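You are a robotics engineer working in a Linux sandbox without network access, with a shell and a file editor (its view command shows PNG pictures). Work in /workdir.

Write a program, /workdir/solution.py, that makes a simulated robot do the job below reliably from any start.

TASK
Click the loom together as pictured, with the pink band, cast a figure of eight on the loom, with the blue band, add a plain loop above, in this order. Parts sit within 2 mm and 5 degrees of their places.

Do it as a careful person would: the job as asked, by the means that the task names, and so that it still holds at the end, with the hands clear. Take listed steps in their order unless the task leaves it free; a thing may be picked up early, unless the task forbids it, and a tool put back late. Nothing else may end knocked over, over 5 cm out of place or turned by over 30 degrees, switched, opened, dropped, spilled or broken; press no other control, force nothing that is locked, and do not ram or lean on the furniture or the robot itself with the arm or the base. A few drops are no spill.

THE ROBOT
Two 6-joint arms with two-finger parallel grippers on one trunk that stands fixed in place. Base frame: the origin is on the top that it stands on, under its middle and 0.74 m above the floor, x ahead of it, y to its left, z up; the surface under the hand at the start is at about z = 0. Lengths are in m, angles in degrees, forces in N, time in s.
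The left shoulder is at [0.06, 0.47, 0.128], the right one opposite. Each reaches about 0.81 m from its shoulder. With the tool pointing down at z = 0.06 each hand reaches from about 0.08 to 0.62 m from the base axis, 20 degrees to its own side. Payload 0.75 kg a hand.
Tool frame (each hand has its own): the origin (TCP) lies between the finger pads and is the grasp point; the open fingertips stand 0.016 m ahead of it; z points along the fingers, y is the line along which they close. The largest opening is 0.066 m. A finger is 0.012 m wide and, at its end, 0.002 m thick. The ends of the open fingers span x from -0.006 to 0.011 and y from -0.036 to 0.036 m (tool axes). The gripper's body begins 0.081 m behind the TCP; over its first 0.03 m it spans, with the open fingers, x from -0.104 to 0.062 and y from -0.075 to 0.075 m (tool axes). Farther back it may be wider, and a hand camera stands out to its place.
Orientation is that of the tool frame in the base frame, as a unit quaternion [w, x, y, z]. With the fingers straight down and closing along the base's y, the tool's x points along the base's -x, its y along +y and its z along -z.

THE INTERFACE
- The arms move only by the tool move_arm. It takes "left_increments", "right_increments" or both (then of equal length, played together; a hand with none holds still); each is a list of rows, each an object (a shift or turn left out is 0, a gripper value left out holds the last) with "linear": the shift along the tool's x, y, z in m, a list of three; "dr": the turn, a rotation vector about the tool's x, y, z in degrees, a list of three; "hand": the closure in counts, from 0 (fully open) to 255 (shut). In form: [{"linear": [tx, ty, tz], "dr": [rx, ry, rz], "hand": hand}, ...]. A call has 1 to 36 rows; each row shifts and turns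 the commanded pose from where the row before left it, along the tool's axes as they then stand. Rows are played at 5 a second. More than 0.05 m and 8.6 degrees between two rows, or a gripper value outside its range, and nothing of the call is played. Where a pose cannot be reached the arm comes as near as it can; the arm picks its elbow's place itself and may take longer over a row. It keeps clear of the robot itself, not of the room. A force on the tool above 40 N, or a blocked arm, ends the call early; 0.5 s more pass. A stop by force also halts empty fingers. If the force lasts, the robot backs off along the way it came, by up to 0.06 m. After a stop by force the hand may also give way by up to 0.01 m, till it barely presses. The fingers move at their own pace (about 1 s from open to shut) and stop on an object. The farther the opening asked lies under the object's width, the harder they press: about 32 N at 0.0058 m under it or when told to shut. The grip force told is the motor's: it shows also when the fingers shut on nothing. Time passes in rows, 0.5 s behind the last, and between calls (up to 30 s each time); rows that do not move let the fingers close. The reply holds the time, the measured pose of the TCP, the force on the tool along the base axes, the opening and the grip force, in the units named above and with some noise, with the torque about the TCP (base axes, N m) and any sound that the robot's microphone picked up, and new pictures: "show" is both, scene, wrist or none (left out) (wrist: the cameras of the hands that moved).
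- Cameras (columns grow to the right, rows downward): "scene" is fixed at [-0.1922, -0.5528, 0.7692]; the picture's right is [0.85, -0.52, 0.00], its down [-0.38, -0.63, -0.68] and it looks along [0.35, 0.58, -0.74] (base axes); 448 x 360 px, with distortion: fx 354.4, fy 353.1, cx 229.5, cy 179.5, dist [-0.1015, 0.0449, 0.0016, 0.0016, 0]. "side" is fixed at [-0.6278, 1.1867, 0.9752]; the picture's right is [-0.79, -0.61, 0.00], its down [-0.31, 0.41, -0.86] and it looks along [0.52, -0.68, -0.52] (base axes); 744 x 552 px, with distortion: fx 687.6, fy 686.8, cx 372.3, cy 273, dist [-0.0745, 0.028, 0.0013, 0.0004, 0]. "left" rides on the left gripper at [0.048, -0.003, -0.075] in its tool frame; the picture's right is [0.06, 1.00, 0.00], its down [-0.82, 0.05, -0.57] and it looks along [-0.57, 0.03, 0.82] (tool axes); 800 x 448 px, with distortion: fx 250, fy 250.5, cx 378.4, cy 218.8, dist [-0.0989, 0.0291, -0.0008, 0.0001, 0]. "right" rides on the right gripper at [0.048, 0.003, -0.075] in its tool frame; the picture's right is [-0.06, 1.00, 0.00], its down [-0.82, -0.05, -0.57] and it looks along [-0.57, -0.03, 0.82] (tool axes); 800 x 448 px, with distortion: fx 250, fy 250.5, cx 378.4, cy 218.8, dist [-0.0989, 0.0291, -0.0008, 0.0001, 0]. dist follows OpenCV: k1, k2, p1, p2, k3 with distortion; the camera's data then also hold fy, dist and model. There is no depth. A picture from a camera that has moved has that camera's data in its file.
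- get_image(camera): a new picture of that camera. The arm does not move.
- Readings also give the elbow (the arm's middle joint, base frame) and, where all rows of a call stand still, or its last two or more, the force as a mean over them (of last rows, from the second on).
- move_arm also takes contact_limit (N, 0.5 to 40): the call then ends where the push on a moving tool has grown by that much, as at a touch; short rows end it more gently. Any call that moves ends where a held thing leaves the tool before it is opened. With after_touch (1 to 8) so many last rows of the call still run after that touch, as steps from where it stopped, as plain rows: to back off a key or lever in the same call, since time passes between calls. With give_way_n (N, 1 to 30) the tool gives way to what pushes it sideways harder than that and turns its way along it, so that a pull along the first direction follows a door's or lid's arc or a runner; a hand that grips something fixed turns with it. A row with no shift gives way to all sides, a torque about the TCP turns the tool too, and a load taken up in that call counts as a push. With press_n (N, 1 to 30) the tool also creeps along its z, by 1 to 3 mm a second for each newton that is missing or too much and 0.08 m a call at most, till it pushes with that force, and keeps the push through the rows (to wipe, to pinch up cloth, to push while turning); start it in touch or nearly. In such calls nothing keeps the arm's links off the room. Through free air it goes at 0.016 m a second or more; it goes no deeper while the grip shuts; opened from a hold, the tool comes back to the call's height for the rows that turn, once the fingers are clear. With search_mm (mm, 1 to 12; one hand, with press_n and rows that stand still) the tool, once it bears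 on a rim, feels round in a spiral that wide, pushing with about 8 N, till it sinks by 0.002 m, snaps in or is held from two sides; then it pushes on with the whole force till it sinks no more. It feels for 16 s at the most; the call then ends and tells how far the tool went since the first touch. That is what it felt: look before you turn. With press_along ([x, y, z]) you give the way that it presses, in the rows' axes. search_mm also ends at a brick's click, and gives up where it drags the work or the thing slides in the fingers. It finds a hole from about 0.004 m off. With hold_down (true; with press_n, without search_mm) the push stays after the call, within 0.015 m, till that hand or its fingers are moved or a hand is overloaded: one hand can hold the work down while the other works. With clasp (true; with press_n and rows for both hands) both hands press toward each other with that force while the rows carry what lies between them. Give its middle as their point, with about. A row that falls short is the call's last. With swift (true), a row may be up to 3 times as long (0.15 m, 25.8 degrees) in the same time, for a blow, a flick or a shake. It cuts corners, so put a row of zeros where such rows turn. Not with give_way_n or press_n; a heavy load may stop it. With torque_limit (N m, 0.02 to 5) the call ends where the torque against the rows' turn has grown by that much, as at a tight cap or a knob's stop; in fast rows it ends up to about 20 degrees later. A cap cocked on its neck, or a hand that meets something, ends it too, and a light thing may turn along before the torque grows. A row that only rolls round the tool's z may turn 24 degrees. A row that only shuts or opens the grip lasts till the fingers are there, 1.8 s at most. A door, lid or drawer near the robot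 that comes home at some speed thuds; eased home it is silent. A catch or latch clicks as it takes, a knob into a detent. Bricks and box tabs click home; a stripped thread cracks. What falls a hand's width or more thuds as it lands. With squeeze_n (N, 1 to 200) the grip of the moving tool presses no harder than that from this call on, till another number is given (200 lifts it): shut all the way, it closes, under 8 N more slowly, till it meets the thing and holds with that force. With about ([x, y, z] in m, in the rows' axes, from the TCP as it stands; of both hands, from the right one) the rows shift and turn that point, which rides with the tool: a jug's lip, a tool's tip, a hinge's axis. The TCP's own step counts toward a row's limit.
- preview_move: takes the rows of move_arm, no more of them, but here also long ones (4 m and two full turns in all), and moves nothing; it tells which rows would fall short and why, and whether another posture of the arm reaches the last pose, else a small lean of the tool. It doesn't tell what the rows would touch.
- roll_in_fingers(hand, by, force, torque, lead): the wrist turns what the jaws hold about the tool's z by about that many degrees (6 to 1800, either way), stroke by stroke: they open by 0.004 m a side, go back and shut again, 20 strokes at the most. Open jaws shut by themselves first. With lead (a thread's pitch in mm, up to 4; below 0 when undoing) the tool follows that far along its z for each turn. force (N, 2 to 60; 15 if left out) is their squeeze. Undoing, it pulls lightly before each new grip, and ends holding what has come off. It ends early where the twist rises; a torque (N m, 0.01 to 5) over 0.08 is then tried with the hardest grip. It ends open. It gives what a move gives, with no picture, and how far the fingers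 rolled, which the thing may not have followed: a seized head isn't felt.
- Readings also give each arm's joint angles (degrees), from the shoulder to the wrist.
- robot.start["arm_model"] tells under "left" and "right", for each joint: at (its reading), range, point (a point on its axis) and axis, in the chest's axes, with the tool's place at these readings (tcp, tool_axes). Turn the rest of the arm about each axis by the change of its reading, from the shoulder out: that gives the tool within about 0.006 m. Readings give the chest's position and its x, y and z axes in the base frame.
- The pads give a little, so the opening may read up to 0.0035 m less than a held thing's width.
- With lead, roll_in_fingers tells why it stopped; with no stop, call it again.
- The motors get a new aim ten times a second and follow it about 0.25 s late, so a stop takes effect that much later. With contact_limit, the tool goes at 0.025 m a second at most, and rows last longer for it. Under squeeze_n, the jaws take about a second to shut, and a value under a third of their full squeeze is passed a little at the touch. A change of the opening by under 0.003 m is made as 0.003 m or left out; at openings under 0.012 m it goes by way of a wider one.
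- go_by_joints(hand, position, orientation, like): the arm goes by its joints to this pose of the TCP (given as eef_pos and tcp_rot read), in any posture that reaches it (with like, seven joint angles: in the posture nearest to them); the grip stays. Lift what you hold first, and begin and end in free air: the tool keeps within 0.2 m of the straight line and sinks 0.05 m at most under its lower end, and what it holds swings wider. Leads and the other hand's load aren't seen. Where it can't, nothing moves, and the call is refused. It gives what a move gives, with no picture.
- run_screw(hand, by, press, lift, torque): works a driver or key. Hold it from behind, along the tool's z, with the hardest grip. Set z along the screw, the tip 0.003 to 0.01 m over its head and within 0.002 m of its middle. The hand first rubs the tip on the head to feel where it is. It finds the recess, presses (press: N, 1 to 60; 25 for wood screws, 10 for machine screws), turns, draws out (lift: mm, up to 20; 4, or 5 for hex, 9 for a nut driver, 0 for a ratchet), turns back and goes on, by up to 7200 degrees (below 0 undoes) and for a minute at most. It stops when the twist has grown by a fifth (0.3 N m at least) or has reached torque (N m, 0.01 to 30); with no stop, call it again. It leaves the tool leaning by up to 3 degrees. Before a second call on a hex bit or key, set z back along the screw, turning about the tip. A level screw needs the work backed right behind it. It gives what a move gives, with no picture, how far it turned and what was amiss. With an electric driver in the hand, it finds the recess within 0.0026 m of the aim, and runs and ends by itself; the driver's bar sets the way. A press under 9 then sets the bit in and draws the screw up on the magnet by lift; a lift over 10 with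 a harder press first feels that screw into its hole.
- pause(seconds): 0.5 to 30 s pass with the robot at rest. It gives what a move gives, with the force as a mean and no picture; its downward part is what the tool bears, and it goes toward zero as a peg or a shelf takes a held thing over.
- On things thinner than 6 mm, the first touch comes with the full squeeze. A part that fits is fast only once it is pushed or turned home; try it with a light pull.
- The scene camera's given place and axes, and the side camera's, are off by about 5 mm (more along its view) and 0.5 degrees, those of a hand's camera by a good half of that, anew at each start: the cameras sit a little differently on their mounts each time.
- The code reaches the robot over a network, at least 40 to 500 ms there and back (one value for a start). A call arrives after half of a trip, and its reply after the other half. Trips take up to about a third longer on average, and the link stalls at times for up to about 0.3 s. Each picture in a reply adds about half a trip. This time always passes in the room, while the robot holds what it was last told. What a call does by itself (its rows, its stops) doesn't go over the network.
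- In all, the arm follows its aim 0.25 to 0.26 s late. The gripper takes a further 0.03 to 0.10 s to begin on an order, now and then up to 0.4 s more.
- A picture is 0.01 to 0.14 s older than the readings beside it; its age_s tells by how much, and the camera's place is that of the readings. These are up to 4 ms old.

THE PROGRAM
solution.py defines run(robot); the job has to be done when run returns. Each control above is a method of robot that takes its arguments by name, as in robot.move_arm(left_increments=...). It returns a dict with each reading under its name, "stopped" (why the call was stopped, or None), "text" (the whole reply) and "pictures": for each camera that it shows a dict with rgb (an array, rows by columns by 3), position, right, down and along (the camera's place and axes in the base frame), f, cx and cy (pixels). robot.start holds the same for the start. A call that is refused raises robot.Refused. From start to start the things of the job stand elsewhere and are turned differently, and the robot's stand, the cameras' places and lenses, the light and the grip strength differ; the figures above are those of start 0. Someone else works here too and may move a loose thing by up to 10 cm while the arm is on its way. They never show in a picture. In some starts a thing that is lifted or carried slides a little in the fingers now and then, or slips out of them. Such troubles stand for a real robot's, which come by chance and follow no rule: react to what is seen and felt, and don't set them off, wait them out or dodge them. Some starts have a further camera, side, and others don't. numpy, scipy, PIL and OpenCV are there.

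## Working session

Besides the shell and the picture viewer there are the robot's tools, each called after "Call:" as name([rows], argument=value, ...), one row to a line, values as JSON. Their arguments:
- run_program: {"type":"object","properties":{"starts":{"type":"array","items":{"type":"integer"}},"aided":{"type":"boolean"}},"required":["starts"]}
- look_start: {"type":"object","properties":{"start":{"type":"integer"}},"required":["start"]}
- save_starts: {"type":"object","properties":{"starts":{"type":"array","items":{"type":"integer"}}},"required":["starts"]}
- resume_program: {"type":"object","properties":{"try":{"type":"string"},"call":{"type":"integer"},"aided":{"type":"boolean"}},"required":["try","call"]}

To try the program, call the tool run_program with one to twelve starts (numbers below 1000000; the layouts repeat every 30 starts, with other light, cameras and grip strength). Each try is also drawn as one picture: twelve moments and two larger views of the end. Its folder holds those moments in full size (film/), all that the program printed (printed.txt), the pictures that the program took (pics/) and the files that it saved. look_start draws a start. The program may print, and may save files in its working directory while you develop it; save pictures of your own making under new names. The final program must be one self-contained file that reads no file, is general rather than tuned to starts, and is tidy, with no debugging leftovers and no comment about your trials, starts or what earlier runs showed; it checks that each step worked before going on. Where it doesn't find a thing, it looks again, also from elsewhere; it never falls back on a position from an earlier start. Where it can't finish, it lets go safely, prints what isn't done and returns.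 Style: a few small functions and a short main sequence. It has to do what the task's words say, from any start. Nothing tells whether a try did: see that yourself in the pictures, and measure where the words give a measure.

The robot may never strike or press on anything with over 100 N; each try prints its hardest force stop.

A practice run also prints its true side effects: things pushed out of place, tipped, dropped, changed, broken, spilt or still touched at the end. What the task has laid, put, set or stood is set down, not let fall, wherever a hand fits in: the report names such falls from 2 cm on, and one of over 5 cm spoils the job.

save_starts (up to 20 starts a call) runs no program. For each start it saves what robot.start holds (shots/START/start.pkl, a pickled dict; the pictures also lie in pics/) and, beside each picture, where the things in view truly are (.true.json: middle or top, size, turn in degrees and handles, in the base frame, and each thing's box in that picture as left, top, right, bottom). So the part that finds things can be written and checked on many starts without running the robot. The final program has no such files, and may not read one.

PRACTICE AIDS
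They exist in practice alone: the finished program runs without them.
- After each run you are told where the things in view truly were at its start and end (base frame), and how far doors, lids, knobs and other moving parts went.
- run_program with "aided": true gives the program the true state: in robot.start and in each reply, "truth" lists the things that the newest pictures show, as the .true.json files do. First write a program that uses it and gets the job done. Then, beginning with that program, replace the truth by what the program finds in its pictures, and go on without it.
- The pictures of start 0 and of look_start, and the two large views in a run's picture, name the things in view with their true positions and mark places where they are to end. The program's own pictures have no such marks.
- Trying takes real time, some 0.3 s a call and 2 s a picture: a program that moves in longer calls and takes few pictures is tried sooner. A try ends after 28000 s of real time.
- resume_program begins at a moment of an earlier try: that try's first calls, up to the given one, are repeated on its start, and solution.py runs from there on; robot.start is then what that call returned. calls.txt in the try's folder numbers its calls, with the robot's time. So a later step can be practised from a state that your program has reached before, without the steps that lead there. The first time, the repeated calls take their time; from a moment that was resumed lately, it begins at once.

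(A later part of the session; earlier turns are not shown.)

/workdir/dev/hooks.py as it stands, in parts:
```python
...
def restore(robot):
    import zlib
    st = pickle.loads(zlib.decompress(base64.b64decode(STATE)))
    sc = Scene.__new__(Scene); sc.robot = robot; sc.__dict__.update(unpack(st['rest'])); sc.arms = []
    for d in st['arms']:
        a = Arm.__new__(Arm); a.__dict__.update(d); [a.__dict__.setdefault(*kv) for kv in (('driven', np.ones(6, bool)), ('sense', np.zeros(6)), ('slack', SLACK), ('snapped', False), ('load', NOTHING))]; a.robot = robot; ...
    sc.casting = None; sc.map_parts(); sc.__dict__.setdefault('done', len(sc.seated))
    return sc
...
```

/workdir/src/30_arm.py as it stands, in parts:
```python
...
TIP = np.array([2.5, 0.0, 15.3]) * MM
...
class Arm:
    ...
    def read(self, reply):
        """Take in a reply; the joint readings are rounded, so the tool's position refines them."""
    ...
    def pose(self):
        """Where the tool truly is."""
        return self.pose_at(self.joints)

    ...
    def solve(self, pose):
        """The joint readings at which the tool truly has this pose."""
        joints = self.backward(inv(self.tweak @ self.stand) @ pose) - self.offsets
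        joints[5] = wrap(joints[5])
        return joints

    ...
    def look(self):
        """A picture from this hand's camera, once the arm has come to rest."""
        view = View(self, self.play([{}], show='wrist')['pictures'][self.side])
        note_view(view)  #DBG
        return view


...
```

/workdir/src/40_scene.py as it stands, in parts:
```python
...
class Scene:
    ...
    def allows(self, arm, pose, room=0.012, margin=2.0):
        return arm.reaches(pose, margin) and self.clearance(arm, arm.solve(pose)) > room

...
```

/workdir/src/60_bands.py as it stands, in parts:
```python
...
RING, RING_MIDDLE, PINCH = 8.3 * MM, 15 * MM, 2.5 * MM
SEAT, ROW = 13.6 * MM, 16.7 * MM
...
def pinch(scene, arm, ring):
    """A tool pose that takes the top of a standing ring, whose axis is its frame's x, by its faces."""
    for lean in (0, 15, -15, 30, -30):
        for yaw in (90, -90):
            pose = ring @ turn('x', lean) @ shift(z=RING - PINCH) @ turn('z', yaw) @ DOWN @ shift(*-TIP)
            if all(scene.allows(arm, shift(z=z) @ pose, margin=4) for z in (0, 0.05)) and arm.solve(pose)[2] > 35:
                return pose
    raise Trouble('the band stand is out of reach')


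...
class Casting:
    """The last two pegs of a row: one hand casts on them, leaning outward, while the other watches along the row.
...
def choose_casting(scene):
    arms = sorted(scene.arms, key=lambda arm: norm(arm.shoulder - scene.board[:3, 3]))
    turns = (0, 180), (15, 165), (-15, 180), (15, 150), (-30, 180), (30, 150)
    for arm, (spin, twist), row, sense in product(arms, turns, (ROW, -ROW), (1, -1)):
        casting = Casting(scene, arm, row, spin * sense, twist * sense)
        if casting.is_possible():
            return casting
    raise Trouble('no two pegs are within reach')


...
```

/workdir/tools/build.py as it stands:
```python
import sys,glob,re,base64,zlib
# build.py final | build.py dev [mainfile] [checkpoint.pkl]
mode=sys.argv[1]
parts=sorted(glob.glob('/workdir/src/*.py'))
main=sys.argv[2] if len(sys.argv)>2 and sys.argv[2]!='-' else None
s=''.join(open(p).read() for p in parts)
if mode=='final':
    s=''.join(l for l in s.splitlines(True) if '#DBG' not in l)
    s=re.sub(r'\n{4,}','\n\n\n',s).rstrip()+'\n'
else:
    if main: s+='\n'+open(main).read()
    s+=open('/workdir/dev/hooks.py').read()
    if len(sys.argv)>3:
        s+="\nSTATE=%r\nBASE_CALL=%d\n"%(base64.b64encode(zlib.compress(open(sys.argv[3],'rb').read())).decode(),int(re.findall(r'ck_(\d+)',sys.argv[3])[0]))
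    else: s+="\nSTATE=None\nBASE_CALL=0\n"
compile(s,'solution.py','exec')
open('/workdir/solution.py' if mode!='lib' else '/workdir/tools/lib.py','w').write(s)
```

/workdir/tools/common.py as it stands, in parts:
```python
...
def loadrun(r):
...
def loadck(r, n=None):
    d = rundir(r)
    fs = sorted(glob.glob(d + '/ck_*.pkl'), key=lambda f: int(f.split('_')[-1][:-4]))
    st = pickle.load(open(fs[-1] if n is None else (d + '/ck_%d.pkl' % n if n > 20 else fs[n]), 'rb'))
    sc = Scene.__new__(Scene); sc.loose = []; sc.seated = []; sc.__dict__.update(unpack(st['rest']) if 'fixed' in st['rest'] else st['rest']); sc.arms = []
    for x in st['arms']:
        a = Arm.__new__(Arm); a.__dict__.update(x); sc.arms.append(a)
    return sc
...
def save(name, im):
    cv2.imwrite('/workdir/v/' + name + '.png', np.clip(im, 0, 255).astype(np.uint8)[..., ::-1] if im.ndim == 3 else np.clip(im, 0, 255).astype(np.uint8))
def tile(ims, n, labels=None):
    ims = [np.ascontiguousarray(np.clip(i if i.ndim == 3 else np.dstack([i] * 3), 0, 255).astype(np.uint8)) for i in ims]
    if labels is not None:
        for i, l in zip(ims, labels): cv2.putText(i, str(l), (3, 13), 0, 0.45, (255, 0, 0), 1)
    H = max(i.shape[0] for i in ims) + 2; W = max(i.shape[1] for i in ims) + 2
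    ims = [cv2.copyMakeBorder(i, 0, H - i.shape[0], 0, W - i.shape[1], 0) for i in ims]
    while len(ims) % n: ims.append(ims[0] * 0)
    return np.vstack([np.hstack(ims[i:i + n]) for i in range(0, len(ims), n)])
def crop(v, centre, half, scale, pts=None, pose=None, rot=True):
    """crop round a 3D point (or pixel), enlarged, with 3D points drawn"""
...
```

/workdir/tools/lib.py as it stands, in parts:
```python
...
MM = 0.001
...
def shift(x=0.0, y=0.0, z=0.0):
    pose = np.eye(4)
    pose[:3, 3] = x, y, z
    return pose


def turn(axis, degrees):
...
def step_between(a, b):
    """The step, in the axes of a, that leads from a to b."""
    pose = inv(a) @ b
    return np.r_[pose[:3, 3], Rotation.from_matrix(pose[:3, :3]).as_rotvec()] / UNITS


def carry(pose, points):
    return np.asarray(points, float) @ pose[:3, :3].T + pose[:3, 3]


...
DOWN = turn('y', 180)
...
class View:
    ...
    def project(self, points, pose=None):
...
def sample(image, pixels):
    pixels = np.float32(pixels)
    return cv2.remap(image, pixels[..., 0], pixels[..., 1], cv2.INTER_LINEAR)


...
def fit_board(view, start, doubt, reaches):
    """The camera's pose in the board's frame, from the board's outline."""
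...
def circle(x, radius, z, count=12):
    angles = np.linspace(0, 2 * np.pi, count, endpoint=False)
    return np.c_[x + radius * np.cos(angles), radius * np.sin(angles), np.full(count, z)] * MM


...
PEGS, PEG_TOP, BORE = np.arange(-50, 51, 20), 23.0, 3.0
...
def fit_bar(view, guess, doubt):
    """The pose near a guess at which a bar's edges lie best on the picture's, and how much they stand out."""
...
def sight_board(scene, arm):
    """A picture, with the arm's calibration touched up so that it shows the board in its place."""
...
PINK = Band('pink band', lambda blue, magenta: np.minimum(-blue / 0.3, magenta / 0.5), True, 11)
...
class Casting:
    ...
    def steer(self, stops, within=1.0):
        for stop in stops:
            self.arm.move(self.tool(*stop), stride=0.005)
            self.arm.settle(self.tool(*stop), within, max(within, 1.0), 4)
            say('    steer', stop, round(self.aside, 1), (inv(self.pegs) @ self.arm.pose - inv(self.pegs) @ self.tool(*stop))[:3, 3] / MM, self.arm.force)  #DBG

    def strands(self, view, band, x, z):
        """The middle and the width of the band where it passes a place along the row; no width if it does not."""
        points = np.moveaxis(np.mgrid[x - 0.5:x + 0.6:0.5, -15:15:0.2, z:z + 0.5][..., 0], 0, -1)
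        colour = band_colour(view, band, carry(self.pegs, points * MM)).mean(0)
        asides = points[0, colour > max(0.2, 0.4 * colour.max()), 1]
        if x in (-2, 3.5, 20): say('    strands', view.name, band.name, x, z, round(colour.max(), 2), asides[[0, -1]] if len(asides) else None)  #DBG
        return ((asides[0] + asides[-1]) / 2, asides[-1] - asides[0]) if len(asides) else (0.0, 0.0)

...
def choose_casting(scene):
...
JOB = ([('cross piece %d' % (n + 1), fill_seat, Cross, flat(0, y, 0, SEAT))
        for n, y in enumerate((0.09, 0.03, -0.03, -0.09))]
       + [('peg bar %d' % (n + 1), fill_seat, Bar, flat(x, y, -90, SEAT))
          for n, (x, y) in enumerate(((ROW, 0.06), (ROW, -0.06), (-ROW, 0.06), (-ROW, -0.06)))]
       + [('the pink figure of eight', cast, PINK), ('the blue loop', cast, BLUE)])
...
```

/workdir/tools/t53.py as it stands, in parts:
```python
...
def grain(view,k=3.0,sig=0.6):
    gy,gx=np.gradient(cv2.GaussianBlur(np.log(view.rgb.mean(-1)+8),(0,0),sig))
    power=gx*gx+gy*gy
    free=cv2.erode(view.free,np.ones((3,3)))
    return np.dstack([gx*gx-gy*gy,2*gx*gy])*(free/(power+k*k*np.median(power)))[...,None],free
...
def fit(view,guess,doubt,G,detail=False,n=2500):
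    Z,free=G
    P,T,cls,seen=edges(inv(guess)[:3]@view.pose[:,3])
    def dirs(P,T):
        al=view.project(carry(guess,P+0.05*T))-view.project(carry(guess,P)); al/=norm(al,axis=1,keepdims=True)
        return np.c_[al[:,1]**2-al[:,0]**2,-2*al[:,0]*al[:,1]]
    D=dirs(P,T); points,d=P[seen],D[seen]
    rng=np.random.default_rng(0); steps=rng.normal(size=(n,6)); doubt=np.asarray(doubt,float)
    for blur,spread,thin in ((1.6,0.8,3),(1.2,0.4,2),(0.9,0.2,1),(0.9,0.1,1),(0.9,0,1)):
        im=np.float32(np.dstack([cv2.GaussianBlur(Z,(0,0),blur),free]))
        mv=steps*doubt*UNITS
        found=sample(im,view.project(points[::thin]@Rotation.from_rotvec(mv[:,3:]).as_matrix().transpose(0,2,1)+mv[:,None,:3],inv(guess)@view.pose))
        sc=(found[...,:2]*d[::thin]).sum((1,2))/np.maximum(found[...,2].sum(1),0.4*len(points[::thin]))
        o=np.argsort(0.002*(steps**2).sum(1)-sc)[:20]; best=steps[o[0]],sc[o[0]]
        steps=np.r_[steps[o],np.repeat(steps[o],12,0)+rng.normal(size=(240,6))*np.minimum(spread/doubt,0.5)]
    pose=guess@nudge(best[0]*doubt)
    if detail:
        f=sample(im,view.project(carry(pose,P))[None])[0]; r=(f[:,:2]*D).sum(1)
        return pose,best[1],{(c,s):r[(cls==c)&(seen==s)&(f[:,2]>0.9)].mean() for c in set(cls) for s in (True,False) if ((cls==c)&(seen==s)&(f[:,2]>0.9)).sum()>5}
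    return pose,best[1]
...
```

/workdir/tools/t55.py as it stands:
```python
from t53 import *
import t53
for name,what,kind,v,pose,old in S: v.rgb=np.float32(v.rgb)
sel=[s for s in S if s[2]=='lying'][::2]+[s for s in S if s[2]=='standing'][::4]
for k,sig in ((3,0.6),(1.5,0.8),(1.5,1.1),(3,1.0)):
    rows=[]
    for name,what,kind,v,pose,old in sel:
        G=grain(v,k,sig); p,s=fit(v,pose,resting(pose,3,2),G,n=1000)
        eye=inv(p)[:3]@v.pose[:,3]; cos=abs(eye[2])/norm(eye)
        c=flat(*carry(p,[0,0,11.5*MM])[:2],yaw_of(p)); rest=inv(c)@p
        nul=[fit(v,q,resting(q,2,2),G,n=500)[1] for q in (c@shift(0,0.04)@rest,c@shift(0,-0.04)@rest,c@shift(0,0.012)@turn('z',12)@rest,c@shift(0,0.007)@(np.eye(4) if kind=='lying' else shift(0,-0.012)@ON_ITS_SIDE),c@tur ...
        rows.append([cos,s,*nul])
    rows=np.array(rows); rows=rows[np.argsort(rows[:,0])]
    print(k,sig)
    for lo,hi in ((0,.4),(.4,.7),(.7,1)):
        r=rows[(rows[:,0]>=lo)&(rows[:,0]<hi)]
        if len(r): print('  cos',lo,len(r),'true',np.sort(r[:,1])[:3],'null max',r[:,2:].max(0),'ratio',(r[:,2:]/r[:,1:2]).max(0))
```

```bash
cd /workdir/tools; python - <<'E'
s=open('t53.py').read()
s=s.replace("    if detail:","""    f=sample(im,view.project(carry(pose,points+np.array([0,-5,5])[:,None,None]*[MM,0,0])))
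    sc=(f[...,:2]*d).sum(1).sum(1)/np.maximum(f[...,2].sum(1),0.4*len(points)); best=best[0],sc[0]-sc[1:].mean()
    if detail:""")
open('t53.py','w').write(s)
E
sed -i 's/((3,0.6),(1.5,0.8),(1.5,1.1),(3,1.0))/((1.5,0.7),(1.5,1.0),(0.8,1.0))/; s/if s\[2\]==.lying.\]\[::2\]/if s[2]=="lying"]/' t55.py; python t55.py
```

```text
1.5 0.7
  cos 0 21 true [0.03 0.05 0.06] null max [0.06 0.13 0.06 0.13 0.17] ratio [1.93 2.44 1.35 1.05 1.62]
  cos 0.4 1 true [0.19] null max [0.02 0.04 0.09 0.08 0.05] ratio [0.1  0.2  0.46 0.43 0.27]
  cos 0.7 16 true [0.18 0.24 0.24] null max [0.18 0.1  0.21 0.15 0.2 ] ratio [0.37 0.4  0.49 0.34 0.47]
1.5 1.0
  cos 0 21 true [0.03 0.04 0.06] null max [0.09 0.14 0.07 0.13 0.19] ratio [1.91 3.39 1.51 1.13 1.72]
  cos 0.4 1 true [0.17] null max [0.06 0.05 0.06 0.07 0.1 ] ratio [0.33 0.28 0.36 0.44 0.62]
  cos 0.7 16 true [0.21 0.22 0.25] null max [0.18 0.11 0.19 0.15 0.19] ratio [0.37 0.44 0.48 0.36 0.46]
0.8 1.0
  cos 0 21 true [0.03 0.04 0.05] null max [0.11 0.13 0.09 0.14 0.21] ratio [1.57 3.38 2.87 1.88 2.11]
  cos 0.4 1 true [0.19] null max [0.02 0.06 0.1  0.07 0.07] ratio [0.08 0.3  0.52 0.36 0.34]
  cos 0.7 16 true [0.22 0.22 0.26] null max [0.19 0.12 0.22 0.16 0.22] ratio [0.4  0.51 0.53 0.4  0.48]
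```

```bash
cd /workdir/tools; cat > t56.py <<'E'
from t53 import *
sel=[s for s in S if s[1]=='seated']; B={}
for s in sel:
    s[3].rgb=np.float32(s[3].rgb); r=s[0][:3]+'_start'+s[0][3]
    if r not in B: B[r]=loadck(r).board
def seat(s):
    b=B[s[0][:3]+'_start'+s[0][3]]; return min((b@j[3] for j in JOB[4:8]),key=lambda p:norm((p-s[4])[:2,3]))
for lab,f in (('old',lambda v,p,d:fit_bar(v,p,d)),('new1.5/.7',lambda v,p,d:fit(v,p,d,grain(v,1.5,0.7))),('new3/.6',lambda v,p,d:fit(v,p,d,grain(v,3,0.6))),('new6/.6',lambda v,p,d:fit(v,p,d,grain(v,6,0.6)))):
    R=[]
    for s in sel:
        p0=seat(s); p,sc=f(s[3],p0,[2,1,1,1,1,1.5]); st=step_between(p0,p)
        if (inv(p0)@s[3].pose)[0,3]<0: st=st*[-1,-1,1,-1,-1,1]
        R.append(np.r_[st,sc,np.sign((inv(p0)@s[3].pose)[0,3]),s[3].arm.sign])
    R=np.array(R); print(lab,'mean',R[:,:6].mean(0),'sd',R[:,:6].std(0),'score',np.percentile(R[:,6],[0,50,100]))
    if lab=='new3/.6': print(R)
E
python t56.py
```

```text
old mean [ 0.74 -0.02 -0.54  0.07 -0.01  0.04] sd [0.56 0.34 0.48 0.42 0.5  0.32] score [0.07 0.11 0.13]
new1.5/.7 mean [ 0.6  -0.02 -1.37 -0.   -0.22  0.01] sd [0.58 0.23 0.52 0.46 0.52 0.32] score [0.21 0.29 0.32]
new3/.6 mean [ 0.63 -0.02 -1.33 -0.18 -0.22  0.06] sd [0.56 0.2  0.51 0.44 0.29 0.23] score [0.2  0.26 0.31]
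[[ 1.49  0.16 -0.71 -0.06  0.05  0.27  0.23 -1.    1.  ]
 [ 0.12  0.03 -2.08 -0.52 -0.12  0.56  0.31  1.   -1.  ]
 [ 0.42 -0.2  -1.59  0.55 -0.58 -0.18  0.3   1.   -1.  ]
 [ 0.28  0.12 -1.57 -0.31 -0.91  0.24  0.29  1.   -1.  ]
 [ 1.47  0.02 -0.63  0.47 -0.31 -0.06  0.22 -1.    1.  ]
 [ 1.08  0.13 -0.79  0.25 -0.11 -0.12  0.24 -1.    1.  ]
 [ 1.05 -0.44 -0.78 -0.51  0.06 -0.2   0.26 -1.    1.  ]
 [-0.03 -0.13 -2.22 -1.   -0.13  0.1   0.23  1.   -1.  ]
 [-0.24 -0.26 -1.75  0.23 -0.32 -0.16  0.23  1.   -1.  ]
 [ 0.26  0.1  -1.39 -0.87 -0.21  0.41  0.26 -1.    1.  ]
 [ 0.58  0.1  -1.66 -0.15 -0.25 -0.1   0.26 -1.    1.  ]
 [ 0.86 -0.26 -1.44  0.24  0.12 -0.05  0.29 -1.    1.  ]
 [ 0.7   0.03 -1.64 -0.65 -0.08 -0.07  0.27 -1.    1.  ]
 [ 1.39  0.42 -0.53 -0.4   0.24  0.38  0.2  -1.    1.  ]
 [-0.21 -0.21 -1.17 -0.09 -0.58 -0.14  0.29  1.   -1.  ]
 [ 1.17  0.16 -0.9   0.05 -0.03  0.02  0.22 -1.    1.  ]
 [ 0.31 -0.04 -1.85 -0.3  -0.49  0.09  0.27  1.   -1.  ]]
new6/.6 mean [ 0.61  0.01 -1.44 -0.25 -0.18  0.12] sd [0.56 0.2  0.44 0.43 0.4  0.19] score [0.17 0.21 0.29]
```

```bash
cd /workdir; f(){ grep -v "push\|heard\|chest\|joints allow\|^stop" runs/037_start$1/dbg.txt | sed -n "/$2/,\$p" | cut -c1-${3:-150}; }; f 4 "^pink" | head -36; f 5 "^pink" | head -22; cat tools/band.py
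```

```text
pink band left 0 -180 [16.7 90. ]
  ring l42 0.63 [-0.23 25.11]
  ring l43 0.76 [-0.19 24.86]
  down 6 [-1.13  1.61 -1.7 ] [ 0.04 -0.34 -0.17] [-1.5  2.9  0.4]
  down 4 [-0.58 -0.69  0.31] [ 0.12  0.43 -0.34] [-2.5  3.3  0.7]
  tweak 147 [ 0.07  0.07 -0.79]
  ck band in hand 525
    steer (3, 14, 0) 0.0 [-0.88  0.1  -0.74] [ 0.4 -0.3  1.2]
  tweak 166 [-0.04 -0.08  0.02]
    strands r24 pink band -2 9 1.0 [-7.6 10. ]
    steer (2, 4, 0) -1.2 [-0.23 -0.38 -0.94] [-1.5  2.1  1.7]
    steer (12, 4, 0) -1.2 [ 0.81 -1.48 -0.6 ] [ 1.6 -0.9 -0.9]
    steer (12, 5, 0.3333333333333333) 0.0 [ 1.11  0.34 -0.54] [ 0.3 -2.1  0.1]
    steer (12, 5, 0.6666666666666666) 0.0 [-0.73 -1.69  1.25] [-2.1  1.4  0.6]
    steer (12, 5, 1.0) 0.0 [ 0.54  1.44 -1.97] [-0.5 -1.6  0.7]
    steer (27, 4, True) 0.0 [0.18 0.3  0.05] [ 0.2  0.3 -0.6]
    strands r25 pink band 20 2 1.0 [-9.6  7.6]
    strands r25 pink band 3.5 -3 0.0 None
    steer (27, 14, True) 0.0 [-0.07  0.22 -0.45] [ 0.1 -0.5 -2.1]
    steer (15, 30, True) 0.0 [ 0.59  0.47 -0.58] [ 1.5  0.4 -2.1]
    steer (3, 14, 0) 0.0 [ 0.91  0.1  -0.82] [ 2.2 -1.1 -0.3]
  tweak 176 [ 0.24 -0.08 -0.11]
    strands r26 pink band -2 9 1.0 [-7.6 10. ]
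    steer (2, 4, 0) -1.2 [0.28 0.16 0.57] [-0.3  0.  -0.4]
    steer (12, 4, 0) -1.2 [ 0.11 -0.3  -0.19] [ 0.3 -1.3 -0.9]
    steer (12, 5, 0.3333333333333333) 0.0 [-0.36 -0.22  0.82] [ 2.6 -2.5 -1. ]
    steer (12, 5, 0.6666666666666666) 0.0 [ 1.03  0.87 -1.23] [-2.4  0.3 -0.6]
    steer (12, 5, 1.0) 0.0 [-0.11  0.02  0.95] [ 1.4 -0.8 -0.7]
    steer (27, 4, True) 0.0 [ 0.7  -0.17 -0.97] [-0.2  0.4 -0.6]
    strands r27 pink band 20 2 1.0 [-9.6  7.2]
    strands r27 pink band 3.5 -3 0.0 None
    steer (27, 14, True) 0.0 [-0.76 -0.06 -0.46] [ 1.3  0.4 -2.3]
    steer (15, 30, True) 0.0 [ 1.73 -0.15  0.02] [ 0.3  0.1 -2.9]
    steer (3, 14, 0) 0.0 [ 0.29 -0.27  0.07] [-0.3 -0.3  1.9]
  tweak 170 [-0.13 -0.2   0.17]
    strands r28 pink band -2 9 1.0 [-8.4  9. ]
pink band left 0 -180 [16.7 90. ]
  ring l36 0.54 [-0.66 25.73]
  ring l37 0.71 [-0.82 26.  ]
  down 4 [-1.22  1.79 -2.25] [-0.6  -0.88 -0.07] [-3.3  4.1 -0.1]
  down 4 [ 0.66 -0.33  0.46] [-0.26 -0.27 -0.15] [ 1.9 -0.9  0.7]
  tweak 135 [-0.14  0.3  -0.35]
  ck band in hand 548
    steer (3, 14, 0) 0.0 [-0.09 -0.64 -0.29] [ 0.9 -0.1  1.3]
  tweak 171 [ 0.01 -0.13 -0.02]
    strands r30 pink band -2 9 1.0 [-7.2  6.6]
    steer (2, 4, 0) 0.3 [-0.19 -0.31  0.88] [ 0.6 -0.7  1.3]
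    steer (12, 4, 0) 0.3 [-0.72 -0.56  0.78] [ 1.8 -0.9  0.3]
    steer (12, 5, 0.3333333333333333) 0.0 [ 1.22  0.89 -1.57] [-1.   0.9  1.6]
    steer (12, 5, 0.6666666666666666) 0.0 [ 0.71  0.3  -1.13] [-1.4  1.1  1.5]
    steer (12, 5, 1.0) 0.0 [ 0.01  1.26 -0.79] [-0.7  0.9 -1.2]
    steer (27, 4, True) 0.0 [-0.37  0.15  0.63] [ 2.  -1.4  0.1]
    strands r31 pink band 20 2 1.0 [-4.6  4.4]
    strands r31 pink band 3.5 -3 0.81 [-3.8  2.8]
    steer (27, -3, True) 0.0 [-0.06  0.    0.76] [-1.  -0.4  0.8]
    steer (27, -11, True) 0.0 [-0.3 -0.3  8. ] [-8.4 15.1 19.8]
    on r32 pink band [ 0.   0.  -0.5 -0.3 -0.2 -0.2  0.   0.3  0.5] [0.  0.  5.4 5.  4.  3.2 2.  3.  4.2]
    steer (27, 4, True) 0.0 [-0.03  0.27  0.43] [-0.3 -0.2 -1. ]
"""band.py run names [scale] [ncol] [half]: crops round the two pegs"""
from common import *
log,V=loadrun(sys.argv[1]); sc=loadck('026_start0',478)
names=list(V) if sys.argv[2]=='all' else sys.argv[2].split(',')
scale=float(sys.argv[3]) if len(sys.argv)>3 else 4; n=int(sys.argv[4]) if len(sys.argv)>4 else 3
half=eval(sys.argv[5]) if len(sys.argv)>5 else (65,40)
A = log['extra'].get('A', sc.board @ flat(0.0167, -0.09, -90, 0.0373))
pts=carry(A,np.concatenate([circle(x,3.3,0) for x in (0,20)]))
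ims=[crop(V[k],carry(A,[0.010,0,-0.003]),half,scale,pts) for k in names]
save('a',tile(ims,n,names))
```

```bash
cd /workdir/tools; python band.py 037_start4 r24,r25,r26,r27 3.6 4 "(48,48)"; cp ../v/a.png ../v/b.png; python band.py 037_start5 r30,r31,r32,r33 3.6 4 "(48,48)"; python - <<'E'
import cv2,numpy as np
cv2.imwrite('/workdir/v/a.png',np.vstack([cv2.imread('/workdir/v/b.png'),cv2.imread('/workdir/v/a.png')]))
E
cd ..; grep -v "push\|heard" runs/037_start5/dbg.txt | sed -n "/^pink/,\$p" | tail -n +22 | grep "strands\|on \|-11" | cut -c1-140
```

```text
    strands r33 pink band 20 2 1.0 [-4.4  4.6]
    strands r33 pink band 3.5 -3 0.38 [-2.8  2.4]
    steer (27, -11, True) 0.0 [-0.28 -0.5   0.32] [ 0.5 -1.2 -0.4]
    on r34 pink band [ 0.   0.   0.  -0.4 -0.5 -0.4 -0.2 -0.5 -0.7] [0.  0.  0.  2.  3.8 5.2 6.8 8.2 9. ]
    strands r35 pink band 20 2 1.0 [-4.8  4.4]
    strands r35 pink band 3.5 -3 0.16 None
    strands r36 pink band -2 9 1.0 [-7.  7.]
    strands r37 pink band 20 2 1.0 [-7.8  6.2]
    strands r37 pink band 3.5 -3 0.0 None
    strands r38 pink band -2 9 1.0 [-7.2  7. ]
    strands r39 pink band 20 2 1.0 [-4.6  5.2]
    strands r39 pink band 3.5 -3 1.0 [0.2 2.2]
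    steer (27, -11, True) 0.0 [-0.22 -0.71  7.49] [-5.8 11.7 18.8]
    on r40 pink band [ 0.9  0.8  1.   1.1  0.8  0.4  0.5  0.1 -0.1] [1.4 1.6 2.  2.2 3.2 4.8 5.8 6.6 7.8]
    strands r41 pink band 20 2 1.0 [-5.4  4.6]
    strands r41 pink band 3.5 -3 1.0 [0.  1.8]
    steer (27, -11, True) 0.0 [-0.63 -0.24  8.3 ] [-9.7 14.9 19.1]
    on r42 pink band [0.9 0.7 1.1 1.1 0.9 0.6 0.6 0.6 0.3] [1.4 1.4 1.8 2.2 3.4 4.8 5.6 6.4 7.8]
    strands r43 pink band 20 2 1.0 [-5.   5.2]
    strands r43 pink band 3.5 -3 1.0 [0.  1.8]
    steer (27, -11, True) 0.0 [-0.12 -0.62  7.3 ] [-9.   15.01 19.64]
    on r44 pink band [ 0.9  0.7  0.9  1.   0.7  0.4  0.5  0.3 -0.1] [1.4 1.8 1.8 2.4 3.4 4.8 5.8 6.6 7.8]
    strands r45 pink band 20 2 1.0 [-5.   5.2]
    strands r45 pink band 3.5 -3 1.0 [0.2 2. ]
    steer (27, -11, True) 0.0 [-0.08 -0.93  7.5 ] [-11.2  17.7  18.5]
    on r46 pink band [ 0.7  0.7  0.9  0.8  0.5  0.2  0.2  0.  -0.3] [1.4 1.8 1.8 2.8 3.8 5.2 6.  6.8 7.8]
    strands r47 pink band -2 9 1.0 [-6.2  6.8]
    strands r48 pink band 20 2 1.0 [-7.4  6.2]
    strands r48 pink band 3.5 -3 0.0 None
```

View /workdir/v/a.png

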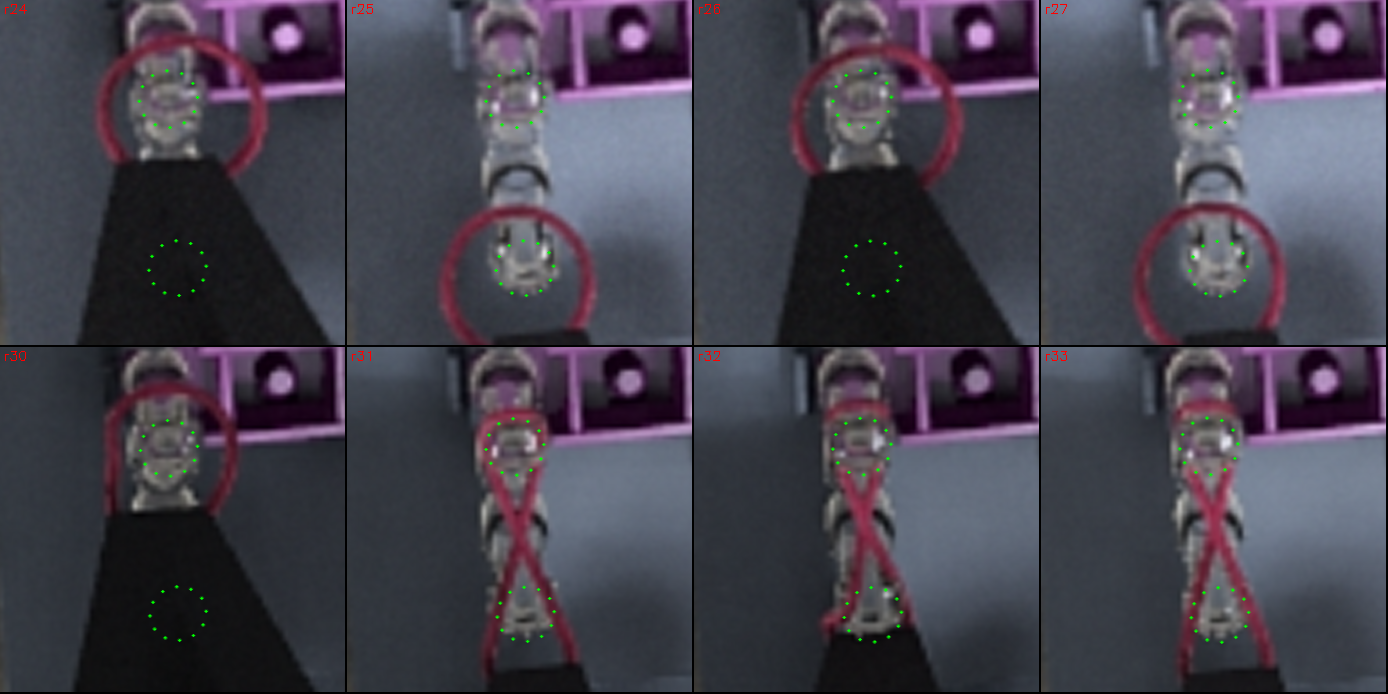

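```bash
cd /workdir/tools; cat > t57.py <<'E'
from t53 import *
ims=[]
for r,n in (('037_start4','l44'),('037_start5','l38'),('035_start0',None)):
    log,V=loadrun(r); sc=loadck(r); A=log['extra']['A']
    if n is None: n=[k for k in V if k[0]=='r'][2]
    v=V[n]; bars=[sc.board@j[3] for j in JOB[4:8]]; bars.sort(key=lambda b:norm((b-A)[:3,3]))
    for b in bars[:2]:
        p,s=fit(v,b,[3,2,2,.1,.1,.1],grain(v,2.5,.65)); print(r,n,'bar seen at',(inv(A)@p-inv(A)@b)[:3,3]/MM,round(s,2))
    seen,info,count=fit_board(v,inv(sc.board)@v.pose,[5]*3+[.1]*3,(12,8,4,3)); print('   board: cam moves',A[:3,:3].T@(sc.board@seen-v.pose)[:3,3]/MM,count,'sd',np.sqrt(np.diag(A[:3,:3].T@v.pose[:3,:3]@inv(info[:3,:3])@v.pose[:3,:3].T@A[:3,:3])))
    pts=np.concatenate([carry(b,np.concatenate([circle(x,3.3,23) for x in PEGS])) for b in bars])
    ims.append(crop(v,carry(A,[-0.02,0,0]),(110,70),3,pts))
    print(v.joints)
save('a',tile(ims,2))
E
python t57.py
```

```text
037_start4 l44 bar seen at [ 0.61 -0.26 -1.7 ] 0.32
037_start4 l44 bar seen at [ 1.04 -1.09 -1.31] 0.03
   board: cam moves [-0.14 -0.17  0.02] 147 sd [0.2  0.06 0.19]
[ 47.38   0.04 133.72  73.49  29.71 165.  ]
037_start5 l38 bar seen at [ 0.51 -0.35 -0.91] 0.35
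037_start5 l38 bar seen at [-0.76 -0.31 -2.57] 0.06
   board: cam moves [-0.02 -0.06  0.03] 135 sd [0.17 0.08 0.21]
[ 40.9    4.89 126.45  69.31  33.99 163.3 ]
035_start0 r4 bar seen at [ 1.89 -1.37  0.81] 0.19
035_start0 r4 bar seen at [ 1.11 -0.3  -1.29] 0.23
   board: cam moves [ 0.12  0.02 -0.1 ] 305 sd [0.08 0.03 0.09]
[ 55.    -5.64 140.33  75.49  24.92 -13.5 ]
```

View /workdir/v/a.png

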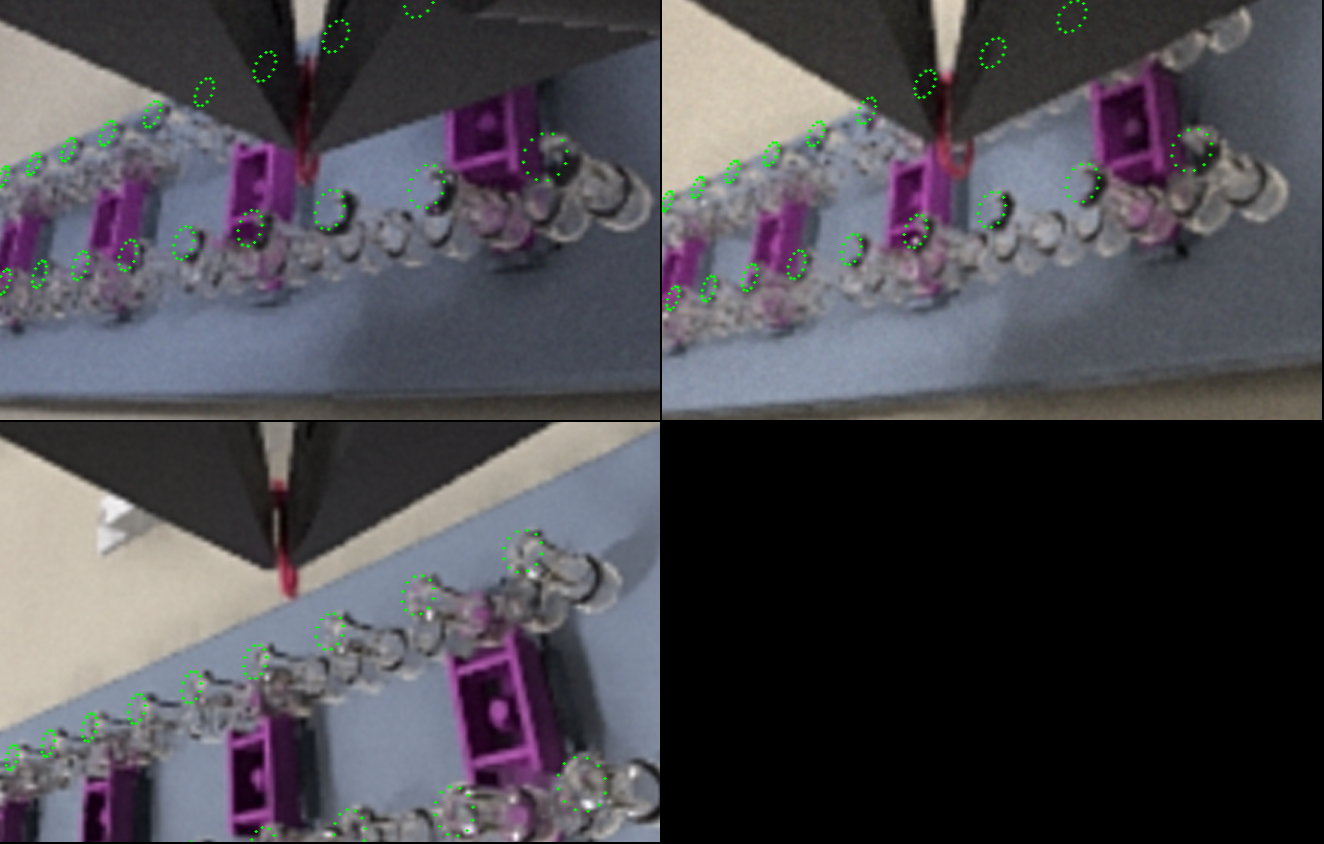

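```bash
cd /workdir; cat > dev/m14.py <<'E'
OWN_RESTORE=True
def run(robot):
    sc=restore(robot); c=choose_casting(sc); EXTRA['A']=c.pegs; arm=c.arm
    sight_board(sc,c.watcher)
    def shot(): c.watcher.look(); return VIEWS[-1]
    tw=0
    for i,(zh,xt,zt,pics) in enumerate([(4,12,5,1),(4,12,5,0),(1,15,4,1),(1,15,4,0),(1,12,3,0),(1,12,3,0),(1,18,5,0),(1,18,5,0),(0,22,5,0),(0,22,5,0)]):
        a,b=tw,1-tw; names=[]
        c.aside=0
        c.steer([(3,20,a)],2); c.steer([(2,zh,a),(10,zh+1,a),(xt,zt,a)],0.8)
        if pics: names.append(shot().name)
        for s in (0.25,0.5,0.75,1):
            c.steer([(xt,zt,a+(b-a)*s)],1.5)
            if pics: names.append(shot().name)
        f=arm.force
        c.steer([(27,4,b)]); v=shot()
        print((zh,xt,zt),a,names,v.name,np.round(c.strands(v,PINK,3.5,-3),1),np.round(c.strands(v,PINK,20,2),1),f)
        c.steer([(27,16,b),(15,30,b)],3); tw=b
E
python tools/build.py dev dev/m14.py runs/037_start4/ck_525.pkl
```

```text
(no output)
```

Call:
resume_program(try="037_start4", call=525)

```text
start 4: the program ran to its end; ended at 1369 s after 218 calls; force stops 0; side effects: peg bar is still touched; picture: runs/038_start4/film.png
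truly, at the start (base frame, m): cross piece middle [0.109, -0.275, 0.005], turned -168.0 degrees; cross piece middle [0.325, -0.079, 0.005], turned -87.0 degrees; cross piece middle [0.387, 0.051, 0.005], turned -165.0 degrees; cross piece middle [0.358, -0.15, 0.005], turned 139.0 degrees; peg bar middle [0.235, 0.34, 0.004], turned -115.0 degrees; peg bar middle [0.381, 0.211, 0.004], turned 111.0 degrees; peg bar middle [0.111, 0.2, 0.004], turned -3.0 degrees; peg bar middle [0.236, 0.221, 0.004], turned -24.0 degrees; loom board middle [0.235, 0.02, 0.009], turned -90.0 degrees; cast-on chart middle [0.499, -0.2, 0.089], turned -90.0 degrees; leaflet middle [0.542, 0.216, 0.133], turned -89.0 degrees
truly, at the end (base frame, m): cross piece middle [0.235, -0.07, 0.019], turned 90.0 degrees; cross piece middle [0.235, 0.05, 0.019], turned 90.0 degrees; cross piece middle [0.235, 0.11, 0.019], turned 90.0 degrees; cross piece middle [0.235, -0.01, 0.019], turned 90.0 degrees; peg bar middle [0.218, 0.08, 0.026], turned -90.0 degrees; peg bar middle [0.218, -0.04, 0.026], turned -90.0 degrees; peg bar middle [0.252, -0.04, 0.026], turned -90.0 degrees; peg bar middle [0.252, 0.08, 0.026], turned -90.0 degrees; pink band middle [0.251, 0.12, 0.054]; loom board middle [0.235, 0.02, 0.009], turned -90.0 degrees; blue band middle [0.345, -0.006, 0.015]; leaflet middle [0.542, 0.216, 0.133], turned -89.0 degrees; cast-on chart middle [0.499, -0.2, 0.089], turned -90.0 degrees
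(4, 12, 5) 0 ['r3', 'r4', 'r5', 'r6', 'r7'] r8 [0. 0.] [-0.6 17.6] [-0.8  1.6  1.3]
(4, 12, 5) 1 [] r9 [0.4 6.8] [1.1 9. ] [-1.2  0.3 -2. ]
(1, 15, 4) 0 ['r10', 'r11', 'r12', 'r13', 'r14'] r15 [2.9 1. ] [-0.1 11.8] [-0.6  2.2  0.2]
(1, 15, 4) 1 [] r16 [0. 0.] [ 1.4 16.8] [ 1.1 -2.6 -0.2]
(1, 12, 3) 0 [] r17 [-0.3  5.4] [-0.6  9.6] [-1.8  2.5  0.6]
(1, 12, 3) 1 [] r18 [1.8 7.2] [ 1.3 11.8] [ 0.3  0.2 -1.2]
(1, 18, 5) 0 [] r19 [2.1 7.8] [0.3 8.6] [-0.2 -0.2 -1.5]
(1, 18, 5) 1 [] r20 [3.8 1.6] [ 1.9 12.6] [ 0.1  0.5 -2.1]
(0, 22, 5) 0 [] r21 [0. 0.] [-1.2 16.8] [ 2.  -1.7 -1.3]
(0, 22, 5) 1 [] r22 [0.1 7. ] [0.4 8.4] [-1.1 -0.1 -2.5]
cpu 3 calls 218 t 1368
```

```bash
cd /workdir/tools; python band.py 038_start4 r3,r4,r5,r6,r7,r8,r10,r11,r12,r13,r14,r15,r17,r18,r19,r20,r21,r22 3.2 6 "(36,50)"
```

```text
(no output)
```

View /workdir/v/a.png

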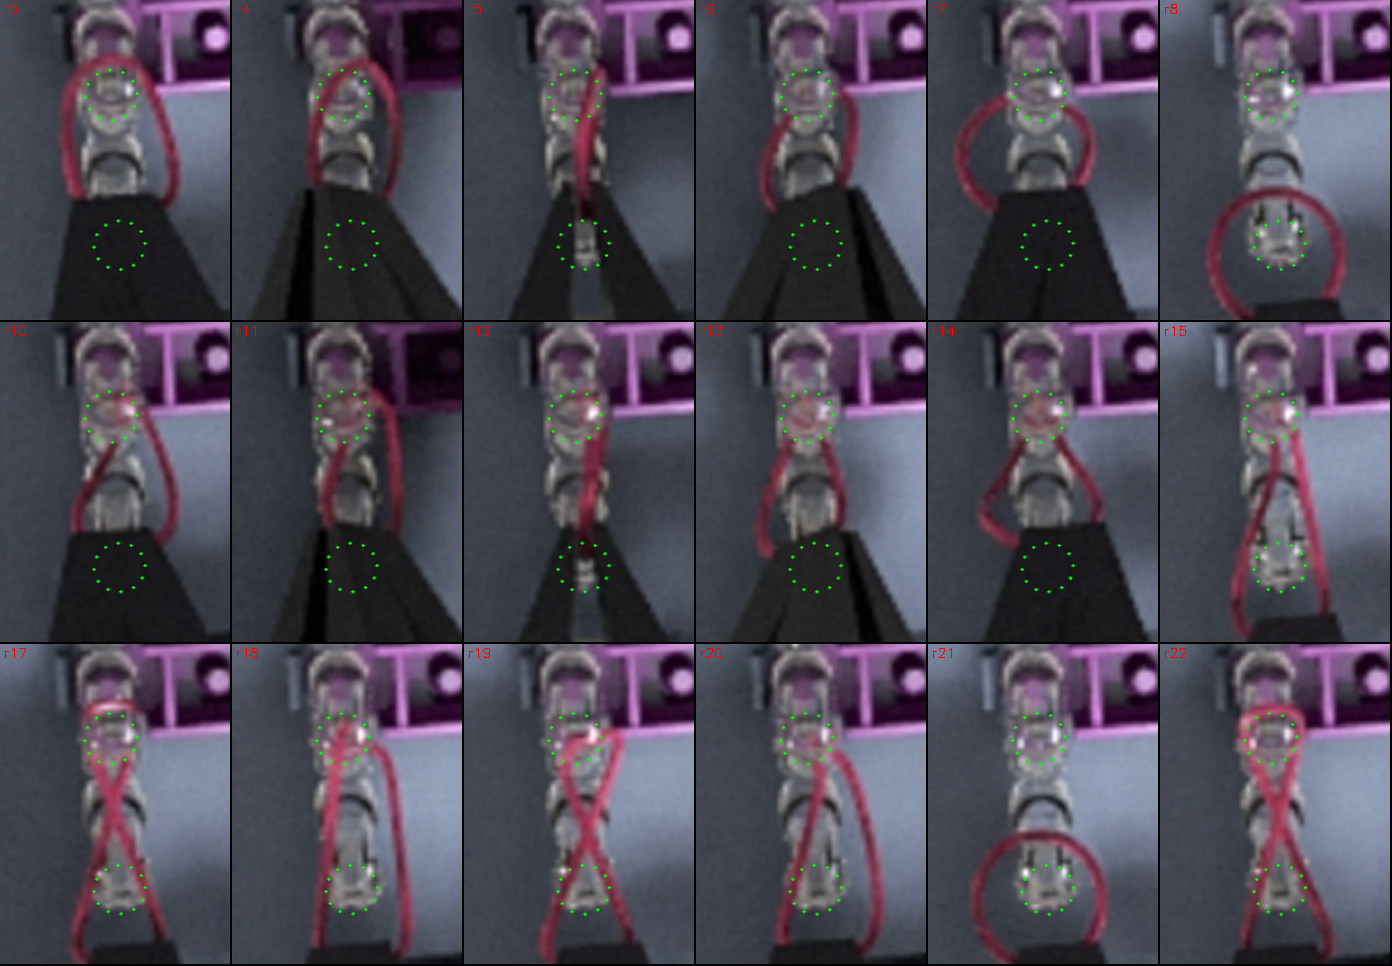

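```bash
cd /workdir; grep "ck before the pink" runs/037_start[45]/dbg.txt; python - <<'E'
def sub(f,a,b):
    s=open(f).read(); assert s.count(a)==1,(f,a,s.count(a)); open(f,'w').write(s.replace(a,b))
f='src/60_bands.py'
sub(f,'''    arms = sorted(scene.arms, key=lambda arm: norm(arm.shoulder - scene.board[:3, 3]))
''','')
sub(f,'''    for arm, (spin, twist), row, sense in product(arms, turns, (ROW, -ROW), (1, -1)):
        casting = Casting(scene, arm, row,''','''    for (spin, twist), row, sense in product(turns, (ROW, -ROW), (1, -1)):
        casting = Casting(scene, scene.arms[1], row,''')
sub(f,'''    for lean in (0, 15, -15, 30, -30):
        for yaw in (90, -90):
            pose = ring @ turn('x', lean) @ shift(z=RING - PINCH) @ turn('z', yaw) @ DOWN @ shift(*-TIP)
            if all(scene.allows(arm, shift(z=z) @ pose, margin=4) for z in (0, 0.05)) and arm.solve(pose)[2] > 35:
                return pose
''','''    for bend, lean, yaw in product((60, 45, 30), (0, 12, 24, 36, -12, -24), (90, -90)):
        pose = ring @ turn('x', lean) @ shift(z=RING - PINCH) @ turn('z', yaw) @ DOWN @ shift(*-TIP)
        if all(scene.allows(arm, shift(z=z) @ pose, margin=4) for z in (0, 0.05)) and arm.solve(pose)[2] > bend:
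            return pose
''')
E
python tools/build.py lib; cat tools/t48.py
```

```text
runs/037_start4/dbg.txt:  ck before the pink figure of eight 499
runs/037_start5/dbg.txt:  ck before the pink figure of eight 525
from common import *
log,V,sc,views=cached('013_start0'); sc=loadck('026_start0',478); sc.casting=None
for a in sc.arms:
    a.open_view=[v for v in views if v.arm.side==a.side][0]; a.tweak=np.eye(4)
for x in (0.135,0.185,0.235,0.285):
    o=''
    for y in (-0.13,-0.08,-0.03,0.02,0.07):
        sc.board=shift(x,y); sc.fixed=np.zeros_like(sc.fixed)
        for ahead,half,top in FITTINGS: raise_box(sc.fixed,sc.board@shift(ahead),half,top)
        for a,b,r,top in FIXTURES: sc.fixed[np.hypot(MAP[...,0]-a,abs(MAP[...,1])-b)<r]=top
        raise_box(sc.fixed,sc.board,(0.022,0.115),0.037); sc.heights=sc.fixed
        try:
            c=choose_casting(sc); P=inv(c.pegs)@c.viewpoint(); cam=P@c.watcher.mount
            lean=[np.degrees(np.arccos(-pinch(sc,c.arm,sc.board@shift(STAND,s,RING_MIDDLE))[2,2])).round() for s in (0.026,-0.026)]
            o+=' | %s %d %d r%+.0f cam%.0f tilt%.0f J6 %.0f lean%s'%(c.arm.side[0],c.spin,c.twist,(c.pegs[0,3]-x)*1e3,cam[0,3]*1e3,np.degrees(np.arccos(-P[2,2])),c.watcher.solve(c.viewpoint())[5],int(max(lean)))
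        except Trouble as t: o+=' | '+str(t)
    print(x,o)
```

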